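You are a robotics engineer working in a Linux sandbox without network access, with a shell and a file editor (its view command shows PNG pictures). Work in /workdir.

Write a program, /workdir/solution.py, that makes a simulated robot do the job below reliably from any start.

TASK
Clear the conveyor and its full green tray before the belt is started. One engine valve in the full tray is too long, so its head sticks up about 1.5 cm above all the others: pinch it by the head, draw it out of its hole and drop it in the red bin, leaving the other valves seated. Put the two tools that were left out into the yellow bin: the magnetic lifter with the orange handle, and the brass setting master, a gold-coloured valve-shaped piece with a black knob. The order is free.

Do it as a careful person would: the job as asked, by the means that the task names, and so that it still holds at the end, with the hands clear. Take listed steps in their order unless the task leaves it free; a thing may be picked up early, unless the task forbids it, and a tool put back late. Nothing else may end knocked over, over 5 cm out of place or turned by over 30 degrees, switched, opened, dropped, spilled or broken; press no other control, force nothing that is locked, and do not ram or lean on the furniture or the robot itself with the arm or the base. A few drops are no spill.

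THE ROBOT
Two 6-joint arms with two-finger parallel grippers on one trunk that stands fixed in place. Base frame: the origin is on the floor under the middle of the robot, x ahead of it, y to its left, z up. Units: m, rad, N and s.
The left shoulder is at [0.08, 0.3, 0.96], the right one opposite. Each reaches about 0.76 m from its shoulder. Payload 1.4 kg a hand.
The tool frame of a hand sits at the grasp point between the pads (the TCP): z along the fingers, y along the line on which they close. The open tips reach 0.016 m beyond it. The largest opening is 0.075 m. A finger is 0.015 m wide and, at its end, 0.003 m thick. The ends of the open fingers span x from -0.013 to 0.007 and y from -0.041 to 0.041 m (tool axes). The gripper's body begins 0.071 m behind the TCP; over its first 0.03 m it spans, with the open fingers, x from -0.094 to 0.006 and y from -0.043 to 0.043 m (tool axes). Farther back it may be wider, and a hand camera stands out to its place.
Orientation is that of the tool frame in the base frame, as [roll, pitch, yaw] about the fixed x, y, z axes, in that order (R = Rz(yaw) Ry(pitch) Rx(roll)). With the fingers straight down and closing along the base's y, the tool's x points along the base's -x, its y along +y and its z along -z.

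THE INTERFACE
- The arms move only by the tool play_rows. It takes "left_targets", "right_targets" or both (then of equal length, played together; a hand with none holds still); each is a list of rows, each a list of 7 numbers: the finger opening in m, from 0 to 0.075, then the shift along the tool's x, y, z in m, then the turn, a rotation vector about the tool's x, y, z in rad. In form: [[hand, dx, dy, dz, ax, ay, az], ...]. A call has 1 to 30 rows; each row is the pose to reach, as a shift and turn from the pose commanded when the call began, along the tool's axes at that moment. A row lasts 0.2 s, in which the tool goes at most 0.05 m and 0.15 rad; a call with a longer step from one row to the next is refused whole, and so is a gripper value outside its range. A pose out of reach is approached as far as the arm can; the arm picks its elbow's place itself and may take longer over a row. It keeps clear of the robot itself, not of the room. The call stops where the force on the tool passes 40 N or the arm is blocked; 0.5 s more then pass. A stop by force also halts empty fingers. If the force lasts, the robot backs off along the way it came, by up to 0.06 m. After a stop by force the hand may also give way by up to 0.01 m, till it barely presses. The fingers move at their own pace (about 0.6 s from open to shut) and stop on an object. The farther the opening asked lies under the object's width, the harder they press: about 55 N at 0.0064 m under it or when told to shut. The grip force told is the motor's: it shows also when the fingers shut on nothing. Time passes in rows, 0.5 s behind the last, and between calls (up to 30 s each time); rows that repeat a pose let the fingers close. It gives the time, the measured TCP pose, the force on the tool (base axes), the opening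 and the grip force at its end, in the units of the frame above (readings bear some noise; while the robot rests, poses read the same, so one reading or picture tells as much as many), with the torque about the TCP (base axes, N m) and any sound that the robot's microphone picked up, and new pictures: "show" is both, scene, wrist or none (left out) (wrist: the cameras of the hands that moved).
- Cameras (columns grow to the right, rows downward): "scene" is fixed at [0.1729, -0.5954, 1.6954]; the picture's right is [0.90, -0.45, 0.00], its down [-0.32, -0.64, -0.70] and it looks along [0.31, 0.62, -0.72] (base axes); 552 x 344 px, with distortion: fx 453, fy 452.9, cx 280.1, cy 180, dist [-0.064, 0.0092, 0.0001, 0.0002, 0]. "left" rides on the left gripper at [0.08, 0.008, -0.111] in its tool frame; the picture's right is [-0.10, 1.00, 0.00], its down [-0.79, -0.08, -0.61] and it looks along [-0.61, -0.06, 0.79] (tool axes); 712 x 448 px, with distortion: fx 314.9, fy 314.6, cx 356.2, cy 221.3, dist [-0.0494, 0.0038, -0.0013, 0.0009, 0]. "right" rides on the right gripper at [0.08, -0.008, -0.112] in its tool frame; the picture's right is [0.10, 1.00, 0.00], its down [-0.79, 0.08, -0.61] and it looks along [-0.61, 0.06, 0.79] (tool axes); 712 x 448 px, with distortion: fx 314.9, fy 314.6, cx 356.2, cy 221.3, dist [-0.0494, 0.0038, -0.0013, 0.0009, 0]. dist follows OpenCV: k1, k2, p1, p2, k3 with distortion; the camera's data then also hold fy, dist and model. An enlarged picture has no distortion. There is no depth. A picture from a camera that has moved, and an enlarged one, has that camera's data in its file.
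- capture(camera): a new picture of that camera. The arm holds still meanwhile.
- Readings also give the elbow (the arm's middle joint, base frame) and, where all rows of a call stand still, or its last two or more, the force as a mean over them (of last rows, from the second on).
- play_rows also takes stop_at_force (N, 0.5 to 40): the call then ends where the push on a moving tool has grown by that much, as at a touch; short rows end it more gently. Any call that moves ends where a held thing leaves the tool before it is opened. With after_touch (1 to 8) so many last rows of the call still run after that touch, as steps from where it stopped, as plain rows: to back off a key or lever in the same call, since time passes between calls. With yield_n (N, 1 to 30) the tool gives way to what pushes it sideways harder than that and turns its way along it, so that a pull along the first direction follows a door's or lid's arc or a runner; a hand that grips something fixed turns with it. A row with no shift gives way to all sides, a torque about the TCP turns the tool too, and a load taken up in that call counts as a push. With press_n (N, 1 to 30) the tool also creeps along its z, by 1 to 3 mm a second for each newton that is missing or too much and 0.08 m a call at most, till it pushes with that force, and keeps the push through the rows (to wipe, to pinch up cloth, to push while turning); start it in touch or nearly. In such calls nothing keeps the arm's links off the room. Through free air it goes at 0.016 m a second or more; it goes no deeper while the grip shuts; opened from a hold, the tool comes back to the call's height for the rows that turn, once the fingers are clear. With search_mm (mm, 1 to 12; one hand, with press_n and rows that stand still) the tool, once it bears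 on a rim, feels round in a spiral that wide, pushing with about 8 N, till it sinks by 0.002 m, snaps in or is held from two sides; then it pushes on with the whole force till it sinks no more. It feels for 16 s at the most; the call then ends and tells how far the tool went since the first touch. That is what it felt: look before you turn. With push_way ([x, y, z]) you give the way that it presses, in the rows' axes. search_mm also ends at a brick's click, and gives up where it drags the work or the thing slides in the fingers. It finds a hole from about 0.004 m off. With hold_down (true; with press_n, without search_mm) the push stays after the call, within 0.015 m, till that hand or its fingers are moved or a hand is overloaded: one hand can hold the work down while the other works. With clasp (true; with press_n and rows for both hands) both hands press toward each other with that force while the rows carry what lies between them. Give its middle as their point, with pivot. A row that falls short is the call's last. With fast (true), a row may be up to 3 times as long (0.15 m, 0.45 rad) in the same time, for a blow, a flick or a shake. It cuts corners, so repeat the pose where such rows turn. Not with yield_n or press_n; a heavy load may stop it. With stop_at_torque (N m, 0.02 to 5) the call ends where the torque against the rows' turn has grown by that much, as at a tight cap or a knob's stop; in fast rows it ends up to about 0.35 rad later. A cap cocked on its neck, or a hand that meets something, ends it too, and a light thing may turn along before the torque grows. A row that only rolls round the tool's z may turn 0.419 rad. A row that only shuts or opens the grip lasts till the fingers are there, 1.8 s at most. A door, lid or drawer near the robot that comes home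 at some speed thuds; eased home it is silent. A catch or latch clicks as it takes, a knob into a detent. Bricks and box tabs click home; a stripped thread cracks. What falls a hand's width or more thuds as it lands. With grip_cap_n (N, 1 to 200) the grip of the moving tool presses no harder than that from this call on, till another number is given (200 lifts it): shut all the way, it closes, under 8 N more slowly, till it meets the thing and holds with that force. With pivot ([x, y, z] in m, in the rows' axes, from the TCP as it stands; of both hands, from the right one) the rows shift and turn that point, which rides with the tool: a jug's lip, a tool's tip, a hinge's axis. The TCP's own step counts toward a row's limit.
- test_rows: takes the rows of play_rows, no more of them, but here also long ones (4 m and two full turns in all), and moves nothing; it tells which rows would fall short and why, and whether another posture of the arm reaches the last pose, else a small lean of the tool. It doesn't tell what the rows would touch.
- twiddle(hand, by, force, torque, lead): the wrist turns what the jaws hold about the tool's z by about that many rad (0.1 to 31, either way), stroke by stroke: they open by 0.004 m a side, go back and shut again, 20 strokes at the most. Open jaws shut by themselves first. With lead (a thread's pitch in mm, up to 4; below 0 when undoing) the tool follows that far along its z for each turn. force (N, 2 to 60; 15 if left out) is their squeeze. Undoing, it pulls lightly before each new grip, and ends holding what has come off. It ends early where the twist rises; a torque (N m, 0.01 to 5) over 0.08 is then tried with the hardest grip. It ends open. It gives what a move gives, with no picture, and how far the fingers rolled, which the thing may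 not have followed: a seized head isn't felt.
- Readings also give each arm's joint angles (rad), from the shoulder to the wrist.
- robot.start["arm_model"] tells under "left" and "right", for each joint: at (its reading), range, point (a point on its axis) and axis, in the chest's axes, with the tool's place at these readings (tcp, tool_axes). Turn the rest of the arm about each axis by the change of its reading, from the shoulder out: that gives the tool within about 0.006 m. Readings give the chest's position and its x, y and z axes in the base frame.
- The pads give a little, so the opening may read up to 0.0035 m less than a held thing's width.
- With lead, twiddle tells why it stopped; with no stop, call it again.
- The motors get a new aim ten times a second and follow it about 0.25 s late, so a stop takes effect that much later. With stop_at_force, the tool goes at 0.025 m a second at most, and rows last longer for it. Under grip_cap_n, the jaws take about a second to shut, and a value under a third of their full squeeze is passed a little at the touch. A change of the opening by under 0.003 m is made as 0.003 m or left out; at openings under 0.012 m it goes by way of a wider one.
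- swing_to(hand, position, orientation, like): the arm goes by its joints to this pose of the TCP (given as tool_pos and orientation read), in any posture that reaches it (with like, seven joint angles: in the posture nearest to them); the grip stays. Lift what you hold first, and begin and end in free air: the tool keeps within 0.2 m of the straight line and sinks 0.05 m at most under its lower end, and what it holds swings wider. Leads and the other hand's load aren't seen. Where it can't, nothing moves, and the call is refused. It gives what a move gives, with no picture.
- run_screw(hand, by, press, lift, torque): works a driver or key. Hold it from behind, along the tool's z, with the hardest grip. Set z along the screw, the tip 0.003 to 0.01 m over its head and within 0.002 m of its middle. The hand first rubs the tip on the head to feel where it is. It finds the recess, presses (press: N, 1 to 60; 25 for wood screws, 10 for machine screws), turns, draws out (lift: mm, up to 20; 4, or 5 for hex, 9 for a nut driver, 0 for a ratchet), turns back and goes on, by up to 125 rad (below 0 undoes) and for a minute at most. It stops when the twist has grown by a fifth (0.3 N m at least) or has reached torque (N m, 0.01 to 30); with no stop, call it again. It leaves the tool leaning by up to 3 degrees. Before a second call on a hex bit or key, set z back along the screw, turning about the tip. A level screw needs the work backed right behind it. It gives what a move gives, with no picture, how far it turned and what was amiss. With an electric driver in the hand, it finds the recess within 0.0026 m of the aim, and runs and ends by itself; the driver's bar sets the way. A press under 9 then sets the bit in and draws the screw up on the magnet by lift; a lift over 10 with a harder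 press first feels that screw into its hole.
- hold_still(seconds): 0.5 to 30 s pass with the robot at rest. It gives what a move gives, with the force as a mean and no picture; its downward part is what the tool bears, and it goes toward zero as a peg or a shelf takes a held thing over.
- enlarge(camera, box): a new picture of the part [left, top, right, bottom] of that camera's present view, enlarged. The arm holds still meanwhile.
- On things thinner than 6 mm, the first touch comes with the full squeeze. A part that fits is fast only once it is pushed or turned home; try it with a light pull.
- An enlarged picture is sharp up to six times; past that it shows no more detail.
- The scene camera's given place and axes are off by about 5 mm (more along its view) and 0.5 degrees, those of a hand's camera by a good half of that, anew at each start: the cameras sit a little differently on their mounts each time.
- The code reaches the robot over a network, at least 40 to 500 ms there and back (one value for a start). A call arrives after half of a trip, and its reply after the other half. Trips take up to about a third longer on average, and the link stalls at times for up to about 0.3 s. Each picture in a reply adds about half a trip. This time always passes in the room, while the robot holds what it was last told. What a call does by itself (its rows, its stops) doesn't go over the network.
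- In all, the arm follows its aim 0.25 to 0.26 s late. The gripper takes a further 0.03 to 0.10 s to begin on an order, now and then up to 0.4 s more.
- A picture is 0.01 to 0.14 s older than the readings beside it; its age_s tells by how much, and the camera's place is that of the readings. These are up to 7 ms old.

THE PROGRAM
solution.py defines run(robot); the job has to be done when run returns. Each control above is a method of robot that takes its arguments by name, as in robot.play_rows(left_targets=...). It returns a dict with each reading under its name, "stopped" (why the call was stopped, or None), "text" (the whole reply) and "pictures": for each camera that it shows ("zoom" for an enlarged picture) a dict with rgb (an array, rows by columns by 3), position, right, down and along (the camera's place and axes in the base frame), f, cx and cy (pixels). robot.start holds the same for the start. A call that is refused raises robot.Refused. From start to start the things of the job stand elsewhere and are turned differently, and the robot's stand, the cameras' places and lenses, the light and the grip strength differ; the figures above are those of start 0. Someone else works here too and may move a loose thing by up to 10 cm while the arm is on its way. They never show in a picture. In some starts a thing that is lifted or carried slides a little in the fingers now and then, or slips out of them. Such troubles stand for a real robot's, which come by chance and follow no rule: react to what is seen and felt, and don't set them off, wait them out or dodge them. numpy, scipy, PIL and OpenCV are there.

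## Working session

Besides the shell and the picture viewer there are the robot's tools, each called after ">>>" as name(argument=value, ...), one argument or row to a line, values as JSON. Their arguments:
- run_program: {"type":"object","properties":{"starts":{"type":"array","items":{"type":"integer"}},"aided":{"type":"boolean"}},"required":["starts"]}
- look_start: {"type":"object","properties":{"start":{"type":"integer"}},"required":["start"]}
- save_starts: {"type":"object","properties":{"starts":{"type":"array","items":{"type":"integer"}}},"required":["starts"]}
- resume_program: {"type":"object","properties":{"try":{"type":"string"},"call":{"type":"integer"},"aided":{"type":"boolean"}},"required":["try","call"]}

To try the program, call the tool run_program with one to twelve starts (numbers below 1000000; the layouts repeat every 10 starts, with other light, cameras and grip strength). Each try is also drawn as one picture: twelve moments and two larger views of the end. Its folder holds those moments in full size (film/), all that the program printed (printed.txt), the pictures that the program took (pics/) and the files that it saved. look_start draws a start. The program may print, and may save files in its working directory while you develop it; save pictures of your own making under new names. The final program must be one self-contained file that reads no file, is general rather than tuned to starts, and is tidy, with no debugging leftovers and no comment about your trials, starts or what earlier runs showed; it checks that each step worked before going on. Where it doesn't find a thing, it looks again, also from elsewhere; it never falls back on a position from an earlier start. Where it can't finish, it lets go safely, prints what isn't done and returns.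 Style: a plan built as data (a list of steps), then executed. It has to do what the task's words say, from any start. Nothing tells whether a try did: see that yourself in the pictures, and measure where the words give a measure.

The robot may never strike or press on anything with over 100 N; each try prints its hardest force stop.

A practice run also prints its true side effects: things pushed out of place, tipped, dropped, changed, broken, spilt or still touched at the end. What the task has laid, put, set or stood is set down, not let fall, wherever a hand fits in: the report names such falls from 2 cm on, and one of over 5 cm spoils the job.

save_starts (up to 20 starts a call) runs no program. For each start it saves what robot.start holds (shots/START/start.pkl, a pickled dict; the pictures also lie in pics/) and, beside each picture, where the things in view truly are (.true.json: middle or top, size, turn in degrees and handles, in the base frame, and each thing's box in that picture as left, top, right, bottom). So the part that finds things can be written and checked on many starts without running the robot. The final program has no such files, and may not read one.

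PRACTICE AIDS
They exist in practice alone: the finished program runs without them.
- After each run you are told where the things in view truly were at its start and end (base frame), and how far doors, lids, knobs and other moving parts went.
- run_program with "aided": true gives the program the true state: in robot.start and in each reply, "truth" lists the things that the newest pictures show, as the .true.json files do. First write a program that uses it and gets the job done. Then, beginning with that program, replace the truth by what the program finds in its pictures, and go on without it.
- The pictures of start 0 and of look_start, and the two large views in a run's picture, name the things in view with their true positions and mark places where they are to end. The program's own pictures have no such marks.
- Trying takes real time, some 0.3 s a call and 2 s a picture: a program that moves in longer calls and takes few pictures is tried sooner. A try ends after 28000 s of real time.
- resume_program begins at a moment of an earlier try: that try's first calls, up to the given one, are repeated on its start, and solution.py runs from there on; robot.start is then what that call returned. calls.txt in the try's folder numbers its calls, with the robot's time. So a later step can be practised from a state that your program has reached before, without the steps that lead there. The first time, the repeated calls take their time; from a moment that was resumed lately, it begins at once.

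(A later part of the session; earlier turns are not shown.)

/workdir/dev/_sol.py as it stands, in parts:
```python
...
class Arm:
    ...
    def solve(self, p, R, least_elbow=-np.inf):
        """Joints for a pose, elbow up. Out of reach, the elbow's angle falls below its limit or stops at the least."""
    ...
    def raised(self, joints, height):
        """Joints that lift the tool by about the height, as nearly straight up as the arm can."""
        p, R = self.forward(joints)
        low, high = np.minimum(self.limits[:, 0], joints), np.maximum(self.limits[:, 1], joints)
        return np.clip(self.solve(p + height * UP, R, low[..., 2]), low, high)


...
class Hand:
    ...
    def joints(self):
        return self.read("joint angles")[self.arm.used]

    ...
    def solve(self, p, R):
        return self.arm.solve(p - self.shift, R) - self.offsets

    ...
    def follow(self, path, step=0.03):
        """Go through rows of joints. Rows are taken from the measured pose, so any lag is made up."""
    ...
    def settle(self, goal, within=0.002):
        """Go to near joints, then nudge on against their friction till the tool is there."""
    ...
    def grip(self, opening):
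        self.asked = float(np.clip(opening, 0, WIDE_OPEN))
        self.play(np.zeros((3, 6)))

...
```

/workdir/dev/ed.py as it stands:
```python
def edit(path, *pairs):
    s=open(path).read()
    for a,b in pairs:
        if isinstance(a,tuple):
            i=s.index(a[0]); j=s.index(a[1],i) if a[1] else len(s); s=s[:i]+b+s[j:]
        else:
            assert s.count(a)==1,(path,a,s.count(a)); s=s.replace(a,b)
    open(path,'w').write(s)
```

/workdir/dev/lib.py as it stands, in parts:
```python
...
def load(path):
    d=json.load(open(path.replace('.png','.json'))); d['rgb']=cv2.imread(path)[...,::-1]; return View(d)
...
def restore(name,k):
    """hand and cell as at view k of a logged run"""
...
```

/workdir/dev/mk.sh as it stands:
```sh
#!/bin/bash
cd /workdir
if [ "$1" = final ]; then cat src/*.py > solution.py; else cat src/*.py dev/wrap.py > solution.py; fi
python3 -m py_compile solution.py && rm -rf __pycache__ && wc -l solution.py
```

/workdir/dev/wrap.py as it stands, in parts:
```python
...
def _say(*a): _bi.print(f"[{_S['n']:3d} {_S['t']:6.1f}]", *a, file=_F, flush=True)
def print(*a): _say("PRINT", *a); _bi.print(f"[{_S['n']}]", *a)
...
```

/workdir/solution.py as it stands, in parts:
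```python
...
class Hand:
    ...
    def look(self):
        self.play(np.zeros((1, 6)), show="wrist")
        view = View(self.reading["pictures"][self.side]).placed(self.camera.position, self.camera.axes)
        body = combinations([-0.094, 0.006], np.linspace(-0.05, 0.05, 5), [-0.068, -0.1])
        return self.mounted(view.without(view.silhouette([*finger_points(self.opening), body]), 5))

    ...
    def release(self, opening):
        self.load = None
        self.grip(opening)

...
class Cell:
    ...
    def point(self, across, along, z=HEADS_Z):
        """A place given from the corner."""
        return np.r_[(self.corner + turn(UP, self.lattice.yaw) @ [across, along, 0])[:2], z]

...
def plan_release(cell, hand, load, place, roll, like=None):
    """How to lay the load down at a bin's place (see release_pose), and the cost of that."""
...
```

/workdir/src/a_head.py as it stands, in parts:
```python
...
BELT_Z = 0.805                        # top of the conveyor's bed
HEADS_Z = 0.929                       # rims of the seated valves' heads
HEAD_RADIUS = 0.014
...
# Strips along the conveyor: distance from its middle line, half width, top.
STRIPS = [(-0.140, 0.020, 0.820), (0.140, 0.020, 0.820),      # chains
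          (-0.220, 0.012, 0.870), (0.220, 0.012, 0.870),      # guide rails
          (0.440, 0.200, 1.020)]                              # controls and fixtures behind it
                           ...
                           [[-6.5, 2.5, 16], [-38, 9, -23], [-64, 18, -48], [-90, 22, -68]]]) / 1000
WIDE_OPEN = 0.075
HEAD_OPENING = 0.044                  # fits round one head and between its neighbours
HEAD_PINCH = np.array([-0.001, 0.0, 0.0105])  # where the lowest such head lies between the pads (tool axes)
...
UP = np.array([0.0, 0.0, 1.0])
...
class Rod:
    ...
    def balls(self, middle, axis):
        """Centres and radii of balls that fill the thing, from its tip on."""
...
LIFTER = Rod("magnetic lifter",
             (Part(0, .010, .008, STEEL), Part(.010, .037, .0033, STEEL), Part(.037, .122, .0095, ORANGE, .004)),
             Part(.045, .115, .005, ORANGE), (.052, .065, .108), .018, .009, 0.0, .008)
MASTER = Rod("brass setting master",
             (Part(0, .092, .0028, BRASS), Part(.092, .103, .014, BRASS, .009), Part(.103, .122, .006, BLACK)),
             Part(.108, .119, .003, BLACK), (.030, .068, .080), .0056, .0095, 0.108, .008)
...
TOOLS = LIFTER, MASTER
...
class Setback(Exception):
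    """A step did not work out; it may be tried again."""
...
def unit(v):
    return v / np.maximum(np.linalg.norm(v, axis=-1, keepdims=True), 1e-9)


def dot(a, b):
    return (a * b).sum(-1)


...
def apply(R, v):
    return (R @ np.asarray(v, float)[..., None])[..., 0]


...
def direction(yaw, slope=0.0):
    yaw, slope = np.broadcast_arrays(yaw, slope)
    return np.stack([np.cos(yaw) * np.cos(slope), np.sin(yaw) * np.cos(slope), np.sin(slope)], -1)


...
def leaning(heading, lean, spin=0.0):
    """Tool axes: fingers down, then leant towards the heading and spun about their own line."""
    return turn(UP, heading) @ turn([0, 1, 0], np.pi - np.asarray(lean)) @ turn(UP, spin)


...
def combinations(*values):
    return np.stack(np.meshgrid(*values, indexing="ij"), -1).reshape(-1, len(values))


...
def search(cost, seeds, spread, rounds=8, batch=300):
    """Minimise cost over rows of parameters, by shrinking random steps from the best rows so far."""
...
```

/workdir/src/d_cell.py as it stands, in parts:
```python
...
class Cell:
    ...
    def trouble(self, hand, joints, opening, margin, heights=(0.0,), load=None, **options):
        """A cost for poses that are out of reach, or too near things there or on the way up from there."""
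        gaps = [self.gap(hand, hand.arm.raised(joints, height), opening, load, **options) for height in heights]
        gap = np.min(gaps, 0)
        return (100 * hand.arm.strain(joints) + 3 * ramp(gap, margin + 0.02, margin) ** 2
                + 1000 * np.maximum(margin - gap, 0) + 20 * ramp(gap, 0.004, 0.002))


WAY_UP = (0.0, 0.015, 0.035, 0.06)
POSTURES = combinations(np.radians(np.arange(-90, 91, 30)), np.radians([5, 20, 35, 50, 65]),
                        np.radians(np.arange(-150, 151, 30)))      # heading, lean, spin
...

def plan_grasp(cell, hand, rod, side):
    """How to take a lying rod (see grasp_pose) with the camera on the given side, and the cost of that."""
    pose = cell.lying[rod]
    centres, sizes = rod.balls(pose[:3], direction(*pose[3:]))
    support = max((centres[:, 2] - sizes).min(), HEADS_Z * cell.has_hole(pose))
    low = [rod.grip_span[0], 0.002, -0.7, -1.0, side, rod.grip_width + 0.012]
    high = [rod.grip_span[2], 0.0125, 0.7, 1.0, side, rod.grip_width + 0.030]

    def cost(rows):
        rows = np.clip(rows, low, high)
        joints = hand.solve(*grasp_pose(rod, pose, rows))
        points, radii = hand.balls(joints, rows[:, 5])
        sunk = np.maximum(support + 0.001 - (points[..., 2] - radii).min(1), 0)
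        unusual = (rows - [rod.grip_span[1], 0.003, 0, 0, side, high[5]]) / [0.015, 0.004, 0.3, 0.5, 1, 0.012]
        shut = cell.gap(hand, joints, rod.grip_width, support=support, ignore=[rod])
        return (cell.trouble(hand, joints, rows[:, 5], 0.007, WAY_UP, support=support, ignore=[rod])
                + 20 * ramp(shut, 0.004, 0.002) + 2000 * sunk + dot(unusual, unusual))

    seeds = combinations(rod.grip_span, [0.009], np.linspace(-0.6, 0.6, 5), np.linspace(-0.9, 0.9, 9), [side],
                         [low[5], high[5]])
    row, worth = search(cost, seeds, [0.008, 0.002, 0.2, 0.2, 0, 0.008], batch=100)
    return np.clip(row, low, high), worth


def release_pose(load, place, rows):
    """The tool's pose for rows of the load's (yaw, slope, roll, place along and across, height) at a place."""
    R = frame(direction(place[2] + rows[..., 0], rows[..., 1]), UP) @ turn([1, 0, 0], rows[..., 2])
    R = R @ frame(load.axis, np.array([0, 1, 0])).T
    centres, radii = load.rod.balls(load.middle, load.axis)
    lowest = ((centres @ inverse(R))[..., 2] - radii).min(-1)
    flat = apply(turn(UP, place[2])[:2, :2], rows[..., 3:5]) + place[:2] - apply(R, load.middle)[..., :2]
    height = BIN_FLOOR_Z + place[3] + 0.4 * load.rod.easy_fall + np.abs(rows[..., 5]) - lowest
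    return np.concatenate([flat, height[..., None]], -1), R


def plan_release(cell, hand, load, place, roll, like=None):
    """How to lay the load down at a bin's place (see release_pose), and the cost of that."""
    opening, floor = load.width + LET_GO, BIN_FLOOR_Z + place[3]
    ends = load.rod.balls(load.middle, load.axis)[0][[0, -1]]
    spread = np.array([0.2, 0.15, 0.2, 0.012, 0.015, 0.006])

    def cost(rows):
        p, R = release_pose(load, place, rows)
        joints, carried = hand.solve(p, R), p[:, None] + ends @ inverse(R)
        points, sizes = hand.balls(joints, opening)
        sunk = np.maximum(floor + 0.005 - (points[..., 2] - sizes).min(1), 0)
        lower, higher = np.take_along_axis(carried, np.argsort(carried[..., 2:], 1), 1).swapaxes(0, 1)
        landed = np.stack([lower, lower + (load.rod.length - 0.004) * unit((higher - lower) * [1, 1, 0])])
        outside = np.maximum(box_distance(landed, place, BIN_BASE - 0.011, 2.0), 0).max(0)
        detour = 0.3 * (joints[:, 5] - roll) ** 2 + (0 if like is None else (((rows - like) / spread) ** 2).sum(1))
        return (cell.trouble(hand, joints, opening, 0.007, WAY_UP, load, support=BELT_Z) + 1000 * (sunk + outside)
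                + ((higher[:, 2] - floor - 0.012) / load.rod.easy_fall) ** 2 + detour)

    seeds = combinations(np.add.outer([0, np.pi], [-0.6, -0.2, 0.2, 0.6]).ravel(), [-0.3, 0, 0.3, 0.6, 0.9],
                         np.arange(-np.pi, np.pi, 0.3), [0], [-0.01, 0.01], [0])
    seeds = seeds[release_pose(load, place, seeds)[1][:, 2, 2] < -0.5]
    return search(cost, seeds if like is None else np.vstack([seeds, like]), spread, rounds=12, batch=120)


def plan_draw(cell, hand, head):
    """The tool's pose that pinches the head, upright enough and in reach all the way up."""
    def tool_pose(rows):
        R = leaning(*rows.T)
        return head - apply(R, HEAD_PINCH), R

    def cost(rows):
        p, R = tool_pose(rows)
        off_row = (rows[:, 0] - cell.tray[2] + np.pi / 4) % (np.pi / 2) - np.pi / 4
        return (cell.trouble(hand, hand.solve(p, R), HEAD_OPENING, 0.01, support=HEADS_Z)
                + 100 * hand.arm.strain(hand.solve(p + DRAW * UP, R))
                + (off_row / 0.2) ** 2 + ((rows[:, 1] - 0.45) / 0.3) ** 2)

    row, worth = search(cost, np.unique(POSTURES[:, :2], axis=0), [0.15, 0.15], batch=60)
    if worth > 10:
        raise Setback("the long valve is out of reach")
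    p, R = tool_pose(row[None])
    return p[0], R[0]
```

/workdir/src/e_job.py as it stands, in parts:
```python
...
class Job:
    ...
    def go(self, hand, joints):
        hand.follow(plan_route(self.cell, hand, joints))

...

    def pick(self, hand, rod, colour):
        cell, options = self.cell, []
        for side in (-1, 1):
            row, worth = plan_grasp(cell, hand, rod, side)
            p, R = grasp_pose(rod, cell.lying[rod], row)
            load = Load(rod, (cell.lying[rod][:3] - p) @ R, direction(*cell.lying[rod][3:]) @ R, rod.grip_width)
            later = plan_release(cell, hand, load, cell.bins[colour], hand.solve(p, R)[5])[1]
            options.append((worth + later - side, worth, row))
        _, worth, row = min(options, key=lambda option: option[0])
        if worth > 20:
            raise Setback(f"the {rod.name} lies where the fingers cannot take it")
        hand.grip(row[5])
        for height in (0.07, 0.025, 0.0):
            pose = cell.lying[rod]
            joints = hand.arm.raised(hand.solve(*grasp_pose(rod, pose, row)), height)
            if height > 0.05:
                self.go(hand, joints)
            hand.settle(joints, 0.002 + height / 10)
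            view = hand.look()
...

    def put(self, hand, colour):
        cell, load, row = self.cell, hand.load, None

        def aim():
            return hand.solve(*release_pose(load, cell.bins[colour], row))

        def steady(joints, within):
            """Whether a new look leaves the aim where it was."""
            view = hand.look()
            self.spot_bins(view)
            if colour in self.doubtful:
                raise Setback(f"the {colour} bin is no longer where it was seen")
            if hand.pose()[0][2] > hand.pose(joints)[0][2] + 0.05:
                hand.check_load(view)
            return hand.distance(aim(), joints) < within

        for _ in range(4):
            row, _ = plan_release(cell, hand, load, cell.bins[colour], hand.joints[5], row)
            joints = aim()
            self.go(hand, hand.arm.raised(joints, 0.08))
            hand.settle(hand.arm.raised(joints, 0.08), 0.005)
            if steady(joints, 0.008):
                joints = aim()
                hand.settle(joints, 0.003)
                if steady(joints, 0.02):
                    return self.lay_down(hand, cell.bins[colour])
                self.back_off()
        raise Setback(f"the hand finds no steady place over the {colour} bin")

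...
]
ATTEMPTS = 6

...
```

```bash
cd /workdir/dev; python3 - <<'E'
from ed import edit
edit('/workdir/src/a_head.py',
("""HEADS_Z = 0.929   ""","""CHAIN_Z = 0.820                       # top of its two chains
HEADS_Z = 0.929   """),
("""STRIPS = [(-0.140, 0.020, 0.820), (0.140, 0.020, 0.820),      # chains
""","""STRIPS = [(-0.140, 0.020, CHAIN_Z), (0.140, 0.020, CHAIN_Z),  # chains
"""),
("""WIDE_OPEN = 0.075
""","""FINGER_TIP = np.array([-0.001, 0.0, 0.016])
WIDE_OPEN = 0.075
"""))
edit('/workdir/src/d_cell.py',
('''def plan_grasp(cell, hand, rod, side):
    """How to take a lying rod (see grasp_pose) with the camera on the given side, and the cost of that."""
    pose = cell.lying[rod]
''','''def plan_grasp(cell, hand, rod, pose, side):
    """How to take a lying rod (see grasp_pose) with the camera on the given side, and the cost of that."""
'''),
('''def release_pose(load, place, rows):''','''def plan_rake(cell, hand, rod, shift):
    """Joints that set the shut fingers down behind a lying rod, and that draw it by the shift; and their cost.

    The fingertips may glide over a chain on the way.
    """
    pose, way = cell.lying[rod], unit(shift)
    low = pose[:3] + (rod.grip_span[1] - rod.length / 2) * direction(*pose[3:]) - 0.008 * UP

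    def stroke(rows):
        R = leaning(*rows[:, :3].T)
        tips = low - np.abs(rows[:, 3:]) * way, low + shift - 0.015 * way
        return [hand.solve(tip - apply(R, FINGER_TIP), R) for tip in tips]

    def cost(rows):
        first, last = stroke(rows)
        points, radii = hand.balls(first, 0.0)
        sunk = np.maximum(low[2] - 0.005 - (points[..., 2] - radii).min(1), 0)
        return (cell.trouble(hand, first, 0.0, 0.007, WAY_UP, support=CHAIN_Z - 0.003)
                + cell.trouble(hand, last, 0.0, 0.007, WAY_UP, support=CHAIN_Z - 0.003, ignore=[rod])
                + 2000 * sunk + rows[:, 1] ** 2 + (rows[:, 3] / 0.02) ** 2 + 0.1 * first[:, 5] ** 2)

    row, worth = search(cost, np.c_[POSTURES, np.full(len(POSTURES), 0.035)], [0.3, 0.2, 0.3, 0.01], batch=120)
    return [joints[0] for joints in stroke(row[None])], worth


def release_pose(load, place, rows):'''),
("""        return (cell.trouble(hand, joints, opening, 0.007, WAY_UP, load, support=BELT_Z) + 1000 * (sunk + outside)
                + ((higher[:, 2] - floor - 0.012) / load.rod.easy_fall) ** 2 + detour)
""","""        skew = (np.sin(rows[:, 0]) / 0.25) ** 2 * (load.rod in TOOLS)      # takes the other tool's room
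        return (cell.trouble(hand, joints, opening, 0.007, WAY_UP, load, support=BELT_Z) + 1000 * (sunk + outside)
                + ((higher[:, 2] - floor - 0.012) / load.rod.easy_fall) ** 2 + detour + skew)
"""),
(("""    seeds = combinations(np.add.outer([0, np.pi]""","""def plan_draw"""),
"""    options = [] if like is None else [search(cost, like, spread, rounds=10, batch=120)]
    for yaw in (0, np.pi):
        seeds = combinations(yaw + np.array([-0.6, -0.2, 0.2, 0.6]), [-0.3, 0, 0.3, 0.6, 0.9],
                             np.arange(-np.pi, np.pi, 0.3), [0], [-0.02, 0, 0.02], [0.008])
        seeds = seeds[release_pose(load, place, seeds)[1][:, 2, 2] < -0.5]
        if len(seeds) and all(worth > 10 for _, worth in options[:like is not None]):
            options.append(search(cost, seeds, spread, rounds=12, batch=140))
    return min(options, key=lambda option: option[1])


"""))
edit('/workdir/src/e_job.py',
('''    def pick(self, hand, rod, colour):
''','''    def rake(self, hand, rod, worth):
        """Draw the rod aside with the fingertips, if it would be easier to take there; tells whether it did."""
        cell, pose, options = self.cell, self.cell.lying[rod], []
        for shift in np.outer([-0.06, -0.03, 0.03, 0.06], direction(pose[3] + np.pi / 2)):
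            stroke, effort = plan_rake(cell, hand, rod, shift)
            if effort < 20:
                later = min(plan_grasp(cell, hand, rod, pose + np.r_[shift, 0, 0], side)[1] for side in (-1, 1))
                options.append((later + 0.2 * effort, stroke))
        better, stroke = min(options, key=lambda option: option[0], default=(np.inf, None))
        if better > min(worth, 20):
            return False
        hand.grip(0)
        self.go(hand, hand.arm.raised(stroke[0], 0.07))
        hand.settle(hand.arm.raised(stroke[0], 0.03), 0.004)
        hand.follow(stroke, step=0.005)
        hand.follow([hand.arm.raised(hand.joints, 0.085)], step=0.015)
        return True

    def pick(self, hand, rod, colour):
'''),
("""plan_grasp(cell, hand, rod, side)
""","""plan_grasp(cell, hand, rod, cell.lying[rod], side)
"""),
("""        if worth > 20:
""","""        if worth > 8 and self.rake(hand, rod, worth):
            raise Setback(f"the {rod.name} had to be drawn clear first")
        if worth > 20:
"""),
("""            self.go(hand, hand.arm.raised(joints, 0.08))
            hand.settle(hand.arm.raised(joints, 0.08), 0.005)
            if steady""","""            self.bring(hand, hand.arm.raised(joints, 0.08), cell.bins[colour])
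            if steady"""),
('''    def put(self, hand, colour):
''','''    def bring(self, hand, joints, place):
        """Carry the load to the joints over a bin, in by the bin's end rather than across other things."""
        (p, R), lengthwise = hand.pose(joints), direction(place[2])
        before = hand.solve(p + lengthwise * np.clip(dot(hand.pose()[0] - p, lengthwise), -0.13, 0.13), R)
        aside = np.linalg.norm(np.cross(hand.pose()[0] - p, lengthwise)[2])
        if aside > 0.05 and self.cell.trouble(hand, before, hand.opening, 0.01, load=hand.load) < 3:
            self.go(hand, before)
        self.go(hand, joints)
        hand.settle(joints, 0.005)

    def put(self, hand, colour):
'''),
("ATTEMPTS = 6","ATTEMPTS = 8"))
E
cat > t39.py <<'E'
from lib import *
h,cell,v,d=restore('018_start33',11)
for rod,pose in [(LIFTER,[0.6642,0.3962,0.814,1.5796,0]),(LIFTER,[0.662,0.28,0.814,1.5796,0]),(LIFTER,[0.44,0.45,0.814,1.5796,0]),(MASTER,[0.655,0.38,0.8145,1.6,0.108]),(LIFTER,[0.69,0.39,0.8295,1.5796,0]),(LIFTER,[0.63,0.39,0.814,1.5796,0]),(LIFTER,[0.645,0.39,0.814,1.5796,0])]:
    cell.lying.pop(LIFTER,None); pose=cell.lying[rod]=np.array(pose); t=time.time()
    print(rod.name,pose,'now',[round(plan_grasp(cell,h,rod,pose,s)[1],1) for s in (-1,1)])
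    for shift in np.outer([-0.06,-0.03,0.03,0.06],direction(pose[3]+np.pi/2)):
        st,e=plan_rake(cell,h,rod,shift); p,R=h.pose(st[0])
        print('  ',shift,round(e,1),p+R@FINGER_TIP,R[:,2],R[:,0],[round(plan_grasp(cell,h,rod,pose+np.r_[shift,0,0],s)[1],1) for s in (-1,1)] if e<20 else '')
    print(round(time.time()-t))
E
python3 t39.py
```

```text
magnetic lifter [0.664 0.396 0.814 1.58  0.   ] now [np.float64(50.5), np.float64(50.5)]
   [ 0.06   0.001 -0.   ] 3.3 [0.635 0.4   0.806] [ 0.529  0.06  -0.847] [-0.009  0.998  0.065] [np.float64(79.5), np.float64(78.1)]
   [ 0.03  0.   -0.  ] 3.2 [0.636 0.4   0.806] [ 0.475  0.019 -0.88 ] [ 0.008 -1.    -0.017] [np.float64(76.9), np.float64(74.5)]
   [-0.03 -0.    0.  ] 6.7 [0.702 0.4   0.806] [ 0.514  0.024 -0.857] [-0.069  0.998 -0.013] [np.float64(9.6), np.float64(8.1)]
   [-0.06  -0.001  0.   ] 6.7 [0.701 0.4   0.806] [ 0.509 -0.    -0.861] [-0.026  1.    -0.016] [np.float64(6.2), np.float64(4.7)]
25
magnetic lifter [0.662 0.28  0.814 1.58  0.   ] now [np.float64(50.5), np.float64(57.7)]
   [ 0.06   0.001 -0.   ] 3.5 [0.634 0.284 0.806] [ 0.53  -0.29  -0.797] [-0.037 -0.947  0.32 ] [np.float64(78.8), np.float64(80.5)]
   [ 0.03  0.   -0.  ] 3.3 [0.634 0.284 0.806] [ 0.427 -0.156 -0.89 ] [-0.082 -0.988  0.134] [np.float64(71.1), np.float64(71.4)]
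   [-0.03 -0.    0.  ] 7.2 [0.696 0.284 0.806] [ 0.47   0.056 -0.881] [ 0.049 -0.998 -0.038] [np.float64(7.6), np.float64(13.0)]
   [-0.06  -0.001  0.   ] 8.0 [0.704 0.284 0.806] [ 0.55  -0.377 -0.745] [-0.206 -0.926  0.317] [np.float64(6.5), np.float64(7.1)]
24
magnetic lifter [0.44  0.45  0.814 1.58  0.   ] now [np.float64(61.5), np.float64(60.8)]
   [ 0.06   0.001 -0.   ] 2.9 [0.411 0.454 0.806] [ 0.158  0.086 -0.984] [ 0.013 -0.996 -0.085] [np.float64(1.4), np.float64(1.4)]
   [ 0.03  0.   -0.  ] 2.9 [0.411 0.454 0.806] [ 0.158  0.086 -0.984] [ 0.013 -0.996 -0.085] [np.float64(3.5), np.float64(3.6)]
   [-0.03 -0.    0.  ] 3.0 [0.469 0.454 0.806] [-0.129 -0.087 -0.988] [-0.016 -0.996  0.09 ] [np.float64(50.1), np.float64(50.1)]
   [-0.06  -0.001  0.   ] 3.0 [0.469 0.454 0.806] [-0.141  0.154 -0.978] [-0.003 -0.988 -0.155] [np.float64(59.5), np.float64(59.5)]
28
brass setting master [0.655 0.38  0.815 1.6   0.108] now [np.float64(11.0), np.float64(10.5)]
   [ 0.06   0.002 -0.   ] 3.2 [0.626 0.386 0.807] [ 0.528  0.061 -0.847] [ 0.033 -0.998 -0.051] [np.float64(68.6), np.float64(67.0)]
   [ 0.03   0.001 -0.   ] 3.1 [0.626 0.386 0.807] [ 0.427  0.038 -0.903] [ 0.02  -0.999 -0.033] [np.float64(62.0), np.float64(58.7)]
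   [-0.03  -0.001  0.   ] 6.0 [0.691 0.388 0.807] [ 0.467 -0.079 -0.881] [ 0.02   0.997 -0.079] [np.float64(4.6), np.float64(3.8)]
   [-0.06  -0.002  0.   ] 6.1 [0.692 0.388 0.807] [ 0.471 -0.096 -0.877] [ 0.028  0.995 -0.093] [np.float64(2.9), np.float64(2.1)]
21
magnetic lifter [0.69 0.39 0.83 1.58 0.  ] now [np.float64(20.6), np.float64(20.1)]
   [ 0.06   0.001 -0.   ] 10.9 [0.635 0.393 0.822] [ 0.661 -0.214 -0.719] [-0.028  0.951 -0.309] [np.float64(78.0), np.float64(77.0)]
   [ 0.03  0.   -0.  ] 10.7 [0.635 0.393 0.821] [ 0.545  0.133 -0.828] [ 0.03  -0.99  -0.139] [np.float64(20.7), np.float64(19.2)]
   [-0.03 -0.    0.  ] 15.2 [0.728 0.394 0.821] [ 0.617  0.127 -0.777] [-0.124  0.99   0.063] [np.float64(41.9), np.float64(39.0)]
   [-0.06  -0.001  0.   ] 40.0 [0.734 0.394 0.822] [ 0.621 -0.059 -0.782] [ 0.064  0.998 -0.024] 
20
magnetic lifter [0.63  0.39  0.814 1.58  0.   ] now [np.float64(39.7), np.float64(40.4)]
   [ 0.06   0.001 -0.   ] 33.5 [0.601 0.394 0.806] [ 0.411 -0.029 -0.911] [ 0.004  1.    -0.031] 
   [ 0.03  0.   -0.  ] 34.6 [0.602 0.394 0.806] [ 0.886 -0.052 -0.462] [-0.028  0.986 -0.165] 
   [-0.03 -0.    0.  ] 12.7 [0.689 0.394 0.806] [ 0.474  0.148 -0.868] [ 0.101 -0.988 -0.113] [np.float64(6.1), np.float64(4.4)]
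   [-0.06  -0.001  0.   ] 15.3 [0.7   0.395 0.806] [ 0.554 -0.173 -0.814] [-0.219  0.913 -0.343] [np.float64(2.6), np.float64(2.0)]
19
magnetic lifter [0.645 0.39  0.814 1.58  0.   ] now [np.float64(50.1), np.float64(49.6)]
   [ 0.06   0.001 -0.   ] 5.9 [0.615 0.394 0.806] [ 0.469 -0.053 -0.882] [-0.01   0.998 -0.066] [np.float64(87.3), np.float64(85.0)]
   [ 0.03  0.   -0.  ] 41.0 [0.616 0.394 0.806] [ 0.428 -0.1   -0.898] [ 0.335 -0.905  0.26 ] 
   [-0.03 -0.    0.  ] 9.6 [0.691 0.394 0.806] [ 0.471 -0.012 -0.882] [-0.035  0.999 -0.032] [np.float64(8.8), np.float64(7.9)]
   [-0.06  -0.001  0.   ] 8.2 [0.689 0.394 0.806] [ 0.464 -0.086 -0.882] [ 0.023  0.996 -0.084] [np.float64(3.9), np.float64(2.8)]
26
```

```bash
cd /workdir/dev; python3 - <<'E'
from ed import edit
edit('/workdir/src/e_job.py',
("""            if effort < 20:
                later = min(plan_grasp(cell, hand, rod, pose + np.r_[shift, 0, 0], side)[1] for side in (-1, 1))
""","""            if effort < 20:
                there = np.r_[pose[:2] + shift[:2], BELT_Z + rod.rest_height, pose[3], rod.rest_slope]
                later = min(plan_grasp(cell, hand, rod, there, side)[1] for side in (-1, 1))
"""),
("if worth > 8 and self.rake(","if worth > 8 and cell.lying[rod][2] < CHAIN_Z + 0.015 and self.rake("))
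E
cat > sab2.py <<'E'

# ======== DEV SABOTAGE 2: lets a tool go at a chosen awkward place (cell across, along, yaw, height) ========
_put = Job.put
def _put2(job, hand, colour):
    if "todo" not in _S:
        _S["todo"] = dict(_CASES[int(abs(job.robot.start["pictures"]["scene"]["position"][0]) * 1e5) % 1 + _PICK(job)])
    load = hand.load; todo = _S["todo"].pop(load.rod.name[:4], None)
    if todo is None: return _put(job, hand, colour)
    x, y, yaw, h = todo; place = np.r_[job.cell.point(x - 0.372, y + 0.124)[:2], np.pi / 2 + yaw, h]
    row, _ = plan_release(job.cell, hand, load, place, hand.joints[5]); row[3:5] = 0; row[0] = np.pi * np.round(row[0] / np.pi); row[5] = 0
    joints = hand.solve(*release_pose(load, place, row)); job.go(hand, hand.arm.raised(joints, 0.05)); hand.settle(joints, 0.003)
    hand.release(load.width + 0.012); hand.follow([hand.arm.raised(hand.joints, 0.08)], step=0.015); hand.grip(0); hand.look()
    hand.lost[load.rod] = hand.pose()[0]; _say("SABOTAGE", load.rod.name, todo); raise Setback("sabotaged")
Job.put = _put2
def _PICK(job):
    y = job.robot.start["truth"]; y = [t["centre"][1] for t in y if t["name"] == "reject bin"][0]
    return int(round((y - 0.079) / 0.05))
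E
cat > mk2.sh <<'E'
#!/bin/bash
cd /workdir; (cat src/*.py dev/wrap.py dev/sab2.py; echo "$1") > solution.py
python3 -m py_compile solution.py && rm -rf __pycache__ && wc -l solution.py
E
chmod +x mk2.sh; ./mk2.sh 'PLAN = PLAN[:6]
_CASES = [dict(magn=(0.657, 0.28, 0, 0.012), bras=(0.652, 0.26, 0, 0.012)), dict(magn=(0.437, 0.36, 0, 0.012), bras=(0.438, 0.25, 0, 0.012)), dict(magn=(0.685, 0.28, 0, 0.018), bras=(0.60, 0.175, 0.1, 0.07))]'
```

```text
1595 solution.py
```

>>> run_program(
  starts=[30,36,33],
  aided=true,
)

```text
start 30: the program ran to its end; ended at 1717 s after 342 calls; force stops 0; side effects: none; picture: runs/019_start30/film.png
truly, at the start (base frame, m): long engine valve middle [0.582, -0.288, 0.881], turned -180.0 degrees; reject bin middle [0.488, 0.079, 0.835], turned -90.0 degrees; brass setting master middle [0.468, 0.218, 0.814], turned 180.0 degrees; rework bin middle [0.61, 0.09, 0.835], turned 88.0 degrees; magnetic lifter middle [0.59, 0.277, 0.814], turned 180.0 degrees; engine valve middle [0.372, -0.453, 0.882], turned 180.0 degrees; engine valve middle [0.372, -0.5, 0.882], turned -180.0 degrees; engine valve middle [0.372, -0.406, 0.882], turned 180.0 degrees; engine valve middle [0.395, -0.476, 0.882], turned 180.0 degrees; engine valve middle [0.395, -0.429, 0.882], turned -180.0 degrees; engine valve middle [0.395, -0.523, 0.882], turned -180.0 degrees; engine valve middle [0.372, -0.359, 0.882], turned -180.0 degrees; engine valve middle [0.395, -0.382, 0.882], turned -180.0 degrees; engine valve middle [0.419, -0.453, 0.882], turned 180.0 degrees; engine valve middle [0.419, -0.5, 0.882], turned 180.0 degrees; engine valve middle [0.419, -0.406, 0.882], turned -180.0 degrees
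truly, at the end (base frame, m): long engine valve middle [0.582, -0.288, 0.881], turned -180.0 degrees; reject bin middle [0.488, 0.078, 0.835], turned -89.0 degrees; brass setting master middle [0.603, 0.081, 0.826], turned -6.0 degrees; rework bin middle [0.61, 0.087, 0.835], turned 89.0 degrees; magnetic lifter middle [0.622, 0.096, 0.818], turned -58.0 degrees; engine valve middle [0.372, -0.453, 0.882], turned 180.0 degrees; engine valve middle [0.372, -0.5, 0.882], turned -180.0 degrees; engine valve middle [0.372, -0.406, 0.882], turned 180.0 degrees; engine valve middle [0.395, -0.476, 0.882], turned 180.0 degrees; engine valve middle [0.395, -0.429, 0.882], turned -180.0 degrees; engine valve middle [0.395, -0.523, 0.882], turned -180.0 degrees; engine valve middle [0.372, -0.359, 0.882], turned -180.0 degrees; engine valve middle [0.395, -0.382, 0.882], turned -180.0 degrees; engine valve middle [0.419, -0.453, 0.882], turned 180.0 degrees; engine valve middle [0.419, -0.5, 0.882], turned 180.0 degrees; engine valve middle [0.419, -0.406, 0.882], turned -180.0 degrees
truly, parts that move: air lever turns from 0 (shut) to 90 (open) degrees: 90 at the start, 90 to 90 on the way, 90 at the end; leak tester flap turns from 0 (shut) to 100 (open) degrees: 100 at the start, 100 to 100 on the way, 100 at the end; bench scale tare button slides from 0 (shut) to 2 (open) mm: -0 at the start, -0 to -0 on the way, -0 at the end; demagnetiser button slides from 0 (shut) to 4 (open) mm: -0 at the start, -0 to -0 on the way, -0 at the end
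[31] put the lifter into the yellow bin: sabotaged
[40] put the lifter into the yellow bin: the magnetic lifter had to be drawn clear first
[57] put the lifter into the yellow bin: the magnetic lifter slipped out of the fingers
[104] put the master into the yellow bin: sabotaged
[113] put the master into the yellow bin: the brass setting master had to be drawn clear first
[170] put the master into the yellow bin: the brass setting master is not in sight
[206] put the master into the yellow bin: the brass setting master is not in sight
[238] put the master into the yellow bin: the brass setting master is not in sight
[274] put the master into the yellow bin: the brass setting master is not in sight
[308] put the master into the yellow bin: the brass setting master is not in sight
[340] put the master into the yellow bin: the brass setting master is not in sight
[342] not done: put the master into the yellow bin

start 36: the program ran to its end; ended at 678 s after 141 calls; force stops 0; side effects: none; picture: runs/019_start36/film.png
truly, at the start (base frame, m): long engine valve middle [0.582, -0.238, 0.881], turned -180.0 degrees; reject bin middle [0.488, 0.129, 0.835], turned -90.0 degrees; brass setting master middle [0.468, 0.268, 0.814], turned 180.0 degrees; rework bin middle [0.608, 0.13, 0.835], turned -90.0 degrees; magnetic lifter middle [0.59, 0.327, 0.814], turned 180.0 degrees; engine valve middle [0.372, -0.45, 0.882], turned -180.0 degrees; engine valve middle [0.372, -0.497, 0.882], turned 180.0 degrees; engine valve middle [0.372, -0.403, 0.882], turned 180.0 degrees; engine valve middle [0.395, -0.473, 0.882], turned -180.0 degrees; engine valve middle [0.395, -0.426, 0.882], turned 180.0 degrees; engine valve middle [0.395, -0.52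, 0.882], turned -180.0 degrees; engine valve middle [0.372, -0.356, 0.882], turned 180.0 degrees; engine valve middle [0.395, -0.379, 0.882], turned -180.0 degrees; engine valve middle [0.419, -0.45, 0.882], turned 180.0 degrees; engine valve middle [0.419, -0.497, 0.882], turned -180.0 degrees; engine valve middle [0.419, -0.403, 0.882], turned 180.0 degrees
truly, at the end (base frame, m): long engine valve middle [0.582, -0.238, 0.881], turned -180.0 degrees; reject bin middle [0.488, 0.127, 0.835], turned -89.0 degrees; brass setting master middle [0.449, 0.286, 0.814], turned 178.0 degrees; rework bin middle [0.608, 0.13, 0.835], turned -90.0 degrees; magnetic lifter middle [0.614, 0.126, 0.818], turned -94.0 degrees; engine valve middle [0.372, -0.45, 0.882], turned -180.0 degrees; engine valve middle [0.372, -0.497, 0.882], turned 180.0 degrees; engine valve middle [0.372, -0.403, 0.882], turned 180.0 degrees; engine valve middle [0.395, -0.473, 0.882], turned -180.0 degrees; engine valve middle [0.395, -0.426, 0.882], turned 180.0 degrees; engine valve middle [0.395, -0.52, 0.882], turned -180.0 degrees; engine valve middle [0.372, -0.356, 0.882], turned 180.0 degrees; engine valve middle [0.395, -0.379, 0.882], turned -180.0 degrees; engine valve middle [0.419, -0.45, 0.882], turned 180.0 degrees; engine valve middle [0.419, -0.497, 0.882], turned -180.0 degrees; engine valve middle [0.419, -0.403, 0.882], turned 180.0 degrees
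[47] put the lifter into the yellow bin: sabotaged
[55] put the lifter into the yellow bin: the magnetic lifter had to be drawn clear first
[105] put the master into the yellow bin: sabotaged
[112] put the master into the yellow bin: the left arm fell short of its aim
[113] put the master into the yellow bin: the left arm fell short of its aim
[121] put the master into the yellow bin: the left arm fell short of its aim
[122] put the master into the yellow bin: the left arm fell short of its aim
[130] put the master into the yellow bin: the left arm fell short of its aim
[131] put the master into the yellow bin: the left arm fell short of its aim
[139] put the master into the yellow bin: the left arm fell short of its aim
[140] take the left hand away: the left arm fell short of its aim
[141] not done: put the master into the yellow bin

start 33: the program ran to its end; ended at 612 s after 159 calls; force stops 0; side effects: none; picture: runs/019_start33/film.png
truly, at the start (base frame, m): long engine valve middle [0.582, -0.188, 0.881], turned -180.0 degrees; reject bin middle [0.488, 0.179, 0.835], turned -90.0 degrees; brass setting master middle [0.468, 0.318, 0.814], turned 180.0 degrees; rework bin middle [0.616, 0.138, 0.835], turned -92.0 degrees; magnetic lifter middle [0.59, 0.377, 0.814], turned 180.0 degrees; engine valve middle [0.372, -0.447, 0.882], turned 180.0 degrees; engine valve middle [0.372, -0.4, 0.882], turned -180.0 degrees; engine valve middle [0.395, -0.47, 0.882], turned -180.0 degrees; engine valve middle [0.395, -0.423, 0.882], turned -180.0 degrees; engine valve middle [0.372, -0.353, 0.882], turned 180.0 degrees; engine valve middle [0.395, -0.376, 0.882], turned 180.0 degrees; engine valve middle [0.419, -0.447, 0.882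], turned -180.0 degrees; engine valve middle [0.419, -0.4, 0.882], turned 180.0 degrees; engine valve middle [0.442, -0.47, 0.882], turned 180.0 degrees; engine valve middle [0.395, -0.329, 0.882], turned -180.0 degrees; engine valve middle [0.376, -0.6, 0.882], turned -180.0 degrees
truly, at the end (base frame, m): long engine valve middle [0.582, -0.188, 0.881], turned -180.0 degrees; reject bin middle [0.488, 0.177, 0.835], turned -89.0 degrees; brass setting master middle [0.609, 0.135, 0.818], turned 4.0 degrees; rework bin middle [0.615, 0.127, 0.835], turned -92.0 degrees; magnetic lifter middle [0.633, 0.116, 0.818], turned 172.0 degrees; engine valve middle [0.372, -0.447, 0.882], turned 180.0 degrees; engine valve middle [0.372, -0.4, 0.882], turned -180.0 degrees; engine valve middle [0.395, -0.47, 0.882], turned -180.0 degrees; engine valve middle [0.395, -0.423, 0.882], turned -180.0 degrees; engine valve middle [0.372, -0.353, 0.882], turned 180.0 degrees; engine valve middle [0.395, -0.376, 0.882], turned 180.0 degrees; engine valve middle [0.419, -0.447, 0.882], turned -180.0 degrees; engine valve middle [0.419, -0.4, 0.882], turned 180.0 degrees; engine valve middle [0.442, -0.47, 0.882], turned 180.0 degrees; engine valve middle [0.376, -0.6, 0.882], turned -180.0 degrees; engine valve middle [0.395, -0.329, 0.882], turned -180.0 degrees
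truly, parts that move: leak tester flap turns from 0 (shut) to 100 (open) degrees: 100 at the start, 100 to 100 on the way, 100 at the end; air lever turns from 0 (shut) to 90 (open) degrees: 90 at the start, 90 to 90 on the way, 90 at the end
[25] put the lifter into the yellow bin: the magnetic lifter slipped out of the fingers
[45] put the lifter into the yellow bin: sabotaged
[100] put the master into the yellow bin: the brass setting master slipped out of the fingers
[127] put the master into the yellow bin: sabotaged
[159] all done
```

```bash
cd /workdir; dev/mk.sh; f() { awk -v a=$2 -v b=$3 '{n=substr($0,2,3)+0; if(n>=a&&n<=b) print}' runs/$1/dbg.txt | grep -v "fit_bin" | cut -c1-140; }; f 019_start30 30 57 | grep -v "plan_release\|fit_rod brass\|settle"; echo ...; f 019_start30 103 145 | grep -v "fit_rod magn\|settle\|plan_grasp"
```

```text
1576 solution.py
[ 30  111.6] grip 0 -> 0.0 42.2
[ 31  112.6] view 12 stow [0.6337 0.2906 0.9014] 0.0
[ 31  112.6] SABOTAGE magnetic lifter (0.657, 0.28, 0, 0.012)
[ 31  112.6] PRINT put the lifter into the yellow bin: sabotaged
[ 33  116.7] view 13 stow>find_rod>outlooks [0.5861 0.2546 0.9881] 0.0
[ 33  116.7] fit_rod magnet [0.6512 0.2812 0.814  1.5267 0.    ] 0.66
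[ 33  116.7] fit_rod magnet [0.6506 0.2796 0.8168 1.5455 0.108 ] 0.61
[ 33  116.7] plan_grasp left [ 0.0562  0.0125 -0.0039 -0.7932 -1.      0.03  ] 29.64
[ 33  116.7] plan_grasp left [ 0.0568  0.0125  0.025  -0.785   1.      0.03  ] 29.53
[ 33  116.7] plan_grasp left [ 0.0665  0.0125 -0.0105 -0.5742 -1.      0.03  ] 80.32
[ 33  116.7] plan_grasp left [ 0.067   0.0124 -0.0005 -0.568   1.      0.03  ] 79.61
[ 33  116.7] plan_grasp left [ 0.0642  0.0125  0.0006 -0.5695 -1.      0.048 ] 50.58
[ 33  116.7] plan_grasp left [ 0.0622  0.0125  0.0001 -0.569   1.      0.048 ] 50.57
[ 33  116.7] plan_grasp left [ 0.0605  0.0118 -0.0311 -0.2107 -1.      0.0351] 6.34
[ 33  116.7] plan_grasp left [ 0.0605  0.0111 -0.0107 -0.2089  1.      0.03  ] 6.62
[ 33  116.7] plan_grasp left [ 0.0563  0.0099  0.005  -0.0937 -1.      0.048 ] 3.46
[ 33  116.7] plan_grasp left [ 0.0691  0.0099 -0.004  -0.09    1.      0.048 ] 3.1
[ 34  148.2] grip 0 -> 0.0 41.9
[ 35  150.7]   truth leak tester flap [0.827, 0.21, 1.016] None None
[ 39  160.8]   truth magnetic lifter [0.584, 0.281, 0.814] -34.0 90
[ 40  162.7]   truth magnetic lifter [0.571, 0.282, 0.814] -92.0 90
[ 40  162.7] PRINT put the lifter into the yellow bin: the magnetic lifter had to be drawn clear first
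[ 43  167.7] view 14 stow>find_rod>outlooks [0.5956 0.246  0.9989] 0.0
[ 43  167.7] fit_rod magnet [0.5674 0.2888 0.814  1.5484 0.    ] 0.66
[ 43  167.7] fit_rod magnet [0.5676 0.288  0.8157 1.5362 0.0975] 0.62
[ 43  167.7] plan_grasp left [ 0.0633  0.0077  0.0023 -0.0025 -1.      0.048 ] 1.38
[ 43  167.7] plan_grasp left [ 0.0659  0.0076 -0.0139 -0.      1.      0.048 ] 1.33
[ 44  199.4] grip 0.048 -> 0.0482 0.1
[ 47  203.9] view 15 stow>pick [0.5683 0.2947 0.8834] 0.0482
[ 47  203.9] fit_rod magnet [0.5663 0.2887 0.814  1.5359 0.    ] 0.6
[ 50  208.1] view 16 stow>pick [0.563  0.2955 0.8435] 0.0482
[ 50  208.1] fit_rod magnet [0.5663 0.2898 0.814  1.5274 0.    ] 0.6
[ 53  212.1] view 17 stow>pick [0.5674 0.2948 0.8216] 0.0482
[ 53  212.1] fit_rod magnet [0.5671 0.2885 0.814  1.528  0.    ] 0.61
[ 54  214.4] grip 0 -> 0.0198 54.4
[ 55  216.4]   truth magnetic lifter [0.576, 0.282, 0.883] -6.0 90
[ 56  217.3] view 18 stow>pick [0.5715 0.2947 0.8901] 0.0198
[ 56  217.3] fit_rod magnet [-0.0079  0.0068  0.0003 -0.0795 -0.0062] 0.5
[ 56  217.3] load [-0.0079 -0.0003  0.0068] [ 0.9968  0.0062 -0.0794] world [0.5715 0.2867 0.8835]
[ 57  226.6]   truth rework bin [0.61, 0.087, 0.835] 89.0 0
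[ 57  226.6]   truth magnetic lifter [0.636, 0.208, 0.843] -170.0 122
[ 57  226.6] STOPPED stopped in row 6 (left hand): the held thing left the tool; the commanded pose is now the measured one
[ 57  226.6] PRINT put the lifter into the yellow bin: the magnetic lifter slipped out of the fingers
...
[103  395.6] grip 0 -> 0.0 40.7
[104  396.6] view 32 stow [0.6389 0.284  0.9049] 0.0
[104  396.6] SABOTAGE brass setting master (0.652, 0.26, 0, 0.012)
[104  396.6] PRINT put the master into the yellow bin: sabotaged
[106  400.8] view 33 stow>find_rod>outlooks [0.5869 0.254  0.9895] 0.0
[106  400.8] fit_rod brass  [0.6502 0.2589 0.8145 1.6324 0.108 ] 0.48
[106  400.8] fit_rod brass  [0.6499 0.2587 0.8163 1.6364 0.1239] 0.43
[106  400.8] plan_release [ 0.0521  0.014  -1.7082 -0.0028  0.0223  0.014 ] z [ 0.14 -0.07 -0.99] 9.89
[106  400.8] plan_release [ 0.0595 -0.0002  0.9757 -0.001  -0.0318  0.0122] z [ 0.56 -0.1  -0.82] 9.2
[107  432.3] grip 0 -> 0.0 40.1
[112  450.7]   truth brass setting master [0.59, 0.255, 0.814] -5.0 84
[113  452.7]   truth brass setting master [0.565, 0.25, 0.814] -161.0 83
[113  452.7] PRINT put the master into the yellow bin: the brass setting master had to be drawn clear first
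[116  457.8] view 34 stow>find_rod>outlooks [0.6006 0.2927 0.9986] 0.0
[116  457.8] fit_rod brass  [0.5615 0.2527 0.8145 1.9331 0.108 ] 0.42
[116  457.8] fit_rod brass  [0.5614 0.2526 0.8142 1.9289 0.1487] 0.37
[116  457.8] plan_release [ 3.0581 -0.0005 -1.1084 -0.0038 -0.0017  0.014 ] z [ 0.45  0.04 -0.89] 11.78
[116  457.8] plan_release [ 3.1127 -0.0016  1.8886  0.0036  0.0111  0.0114] z [ 0.32  0.12 -0.94] 10.1
[117  486.3] grip 0.0356 -> 0.036 0.1
[121  497.0] view 35 stow>pick [0.5526 0.2712 0.8862] 0.036
[121  497.0] fit_rod brass  [0.5604 0.2511 0.8145 1.9147 0.108 ] 0.6
[124  501.5] view 36 stow>pick [0.5493 0.2718 0.8445] 0.036
[124  501.5] fit_rod brass  [0.5607 0.2514 0.8145 1.9202 0.108 ] 0.61
[126  504.6] view 37 stow>pick [0.5536 0.2699 0.8238] 0.036
[126  504.6] fit_rod brass  [0.5613 0.2501 0.8145 1.9235 0.108 ] 0.61
[127  507.0] grip 0 -> 0.0043 55.0
[128  509.1]   truth brass setting master [0.564, 0.249, 0.883] -161.0 87
[129  510.1]   truth brass setting master [0.564, 0.249, 0.885] -160.0 87
[129  510.1] view 38 stow>pick [0.5533 0.2696 0.8927] 0.0043
[129  510.1] fit_rod brass  [-0.0209  0.0072  0.0003 -0.057  -0.0025] 0.44
[129  510.1] load [-0.0209 -0.0003  0.0072] [ 0.9984  0.0025 -0.0569] world [0.5607 0.2496 0.8869]
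[129  510.1] plan_release [ 3.0836 -0.0003  1.9619 -0.003   0.0073  0.0115] z [ 0.38  0.03 -0.92] 10.08
[130  521.7]   truth brass setting master [0.561, 0.163, 0.911] -75.0 96
[131  525.5]   truth brass setting master [0.601, 0.086, 0.932] -5.0 85
[132  526.6]   truth brass setting master [0.602, 0.086, 0.912] -5.0 85
[133  527.6] view 39 stow>put [0.5933 0.0693 0.9191] 0.0043
[133  527.6] fit_rod brass  [-0.0207  0.0071 -0.0006 -0.0509  0.0223] 0.26
[133  527.6] load [-0.0209 -0.0003  0.0072] [ 0.9984  0.0025 -0.0569] world [0.5974 0.0904 0.9137]
[134  532.7]   truth brass setting master [0.605, 0.082, 0.841] -5.0 85
[135  533.7]   truth brass setting master [0.604, 0.082, 0.835] -5.0 85
[136  534.7] view 40 stow>put [0.5962 0.0647 0.8419] 0.0043
[137  538.6]   truth brass setting master [0.603, 0.081, 0.826] -6.0 95
[137  538.6] grip 0.0143 -> 0.0142 0.2
[140  544.4] view 41 stow>find_rod>outlooks [0.5716 0.1379 0.9873] 0.0142
[140  544.4] fit_rod brass  [ 0.5748  0.0531  0.8509 -2.4403  0.8084] 0.27
[142  557.3] view 42 stow>find_rod>outlooks [0.5455 0.1768 0.9962] 0.0142
[144  569.1] view 43 stow>find_rod>outlooks [0.5912 0.1894 0.9928] 0.0142
```

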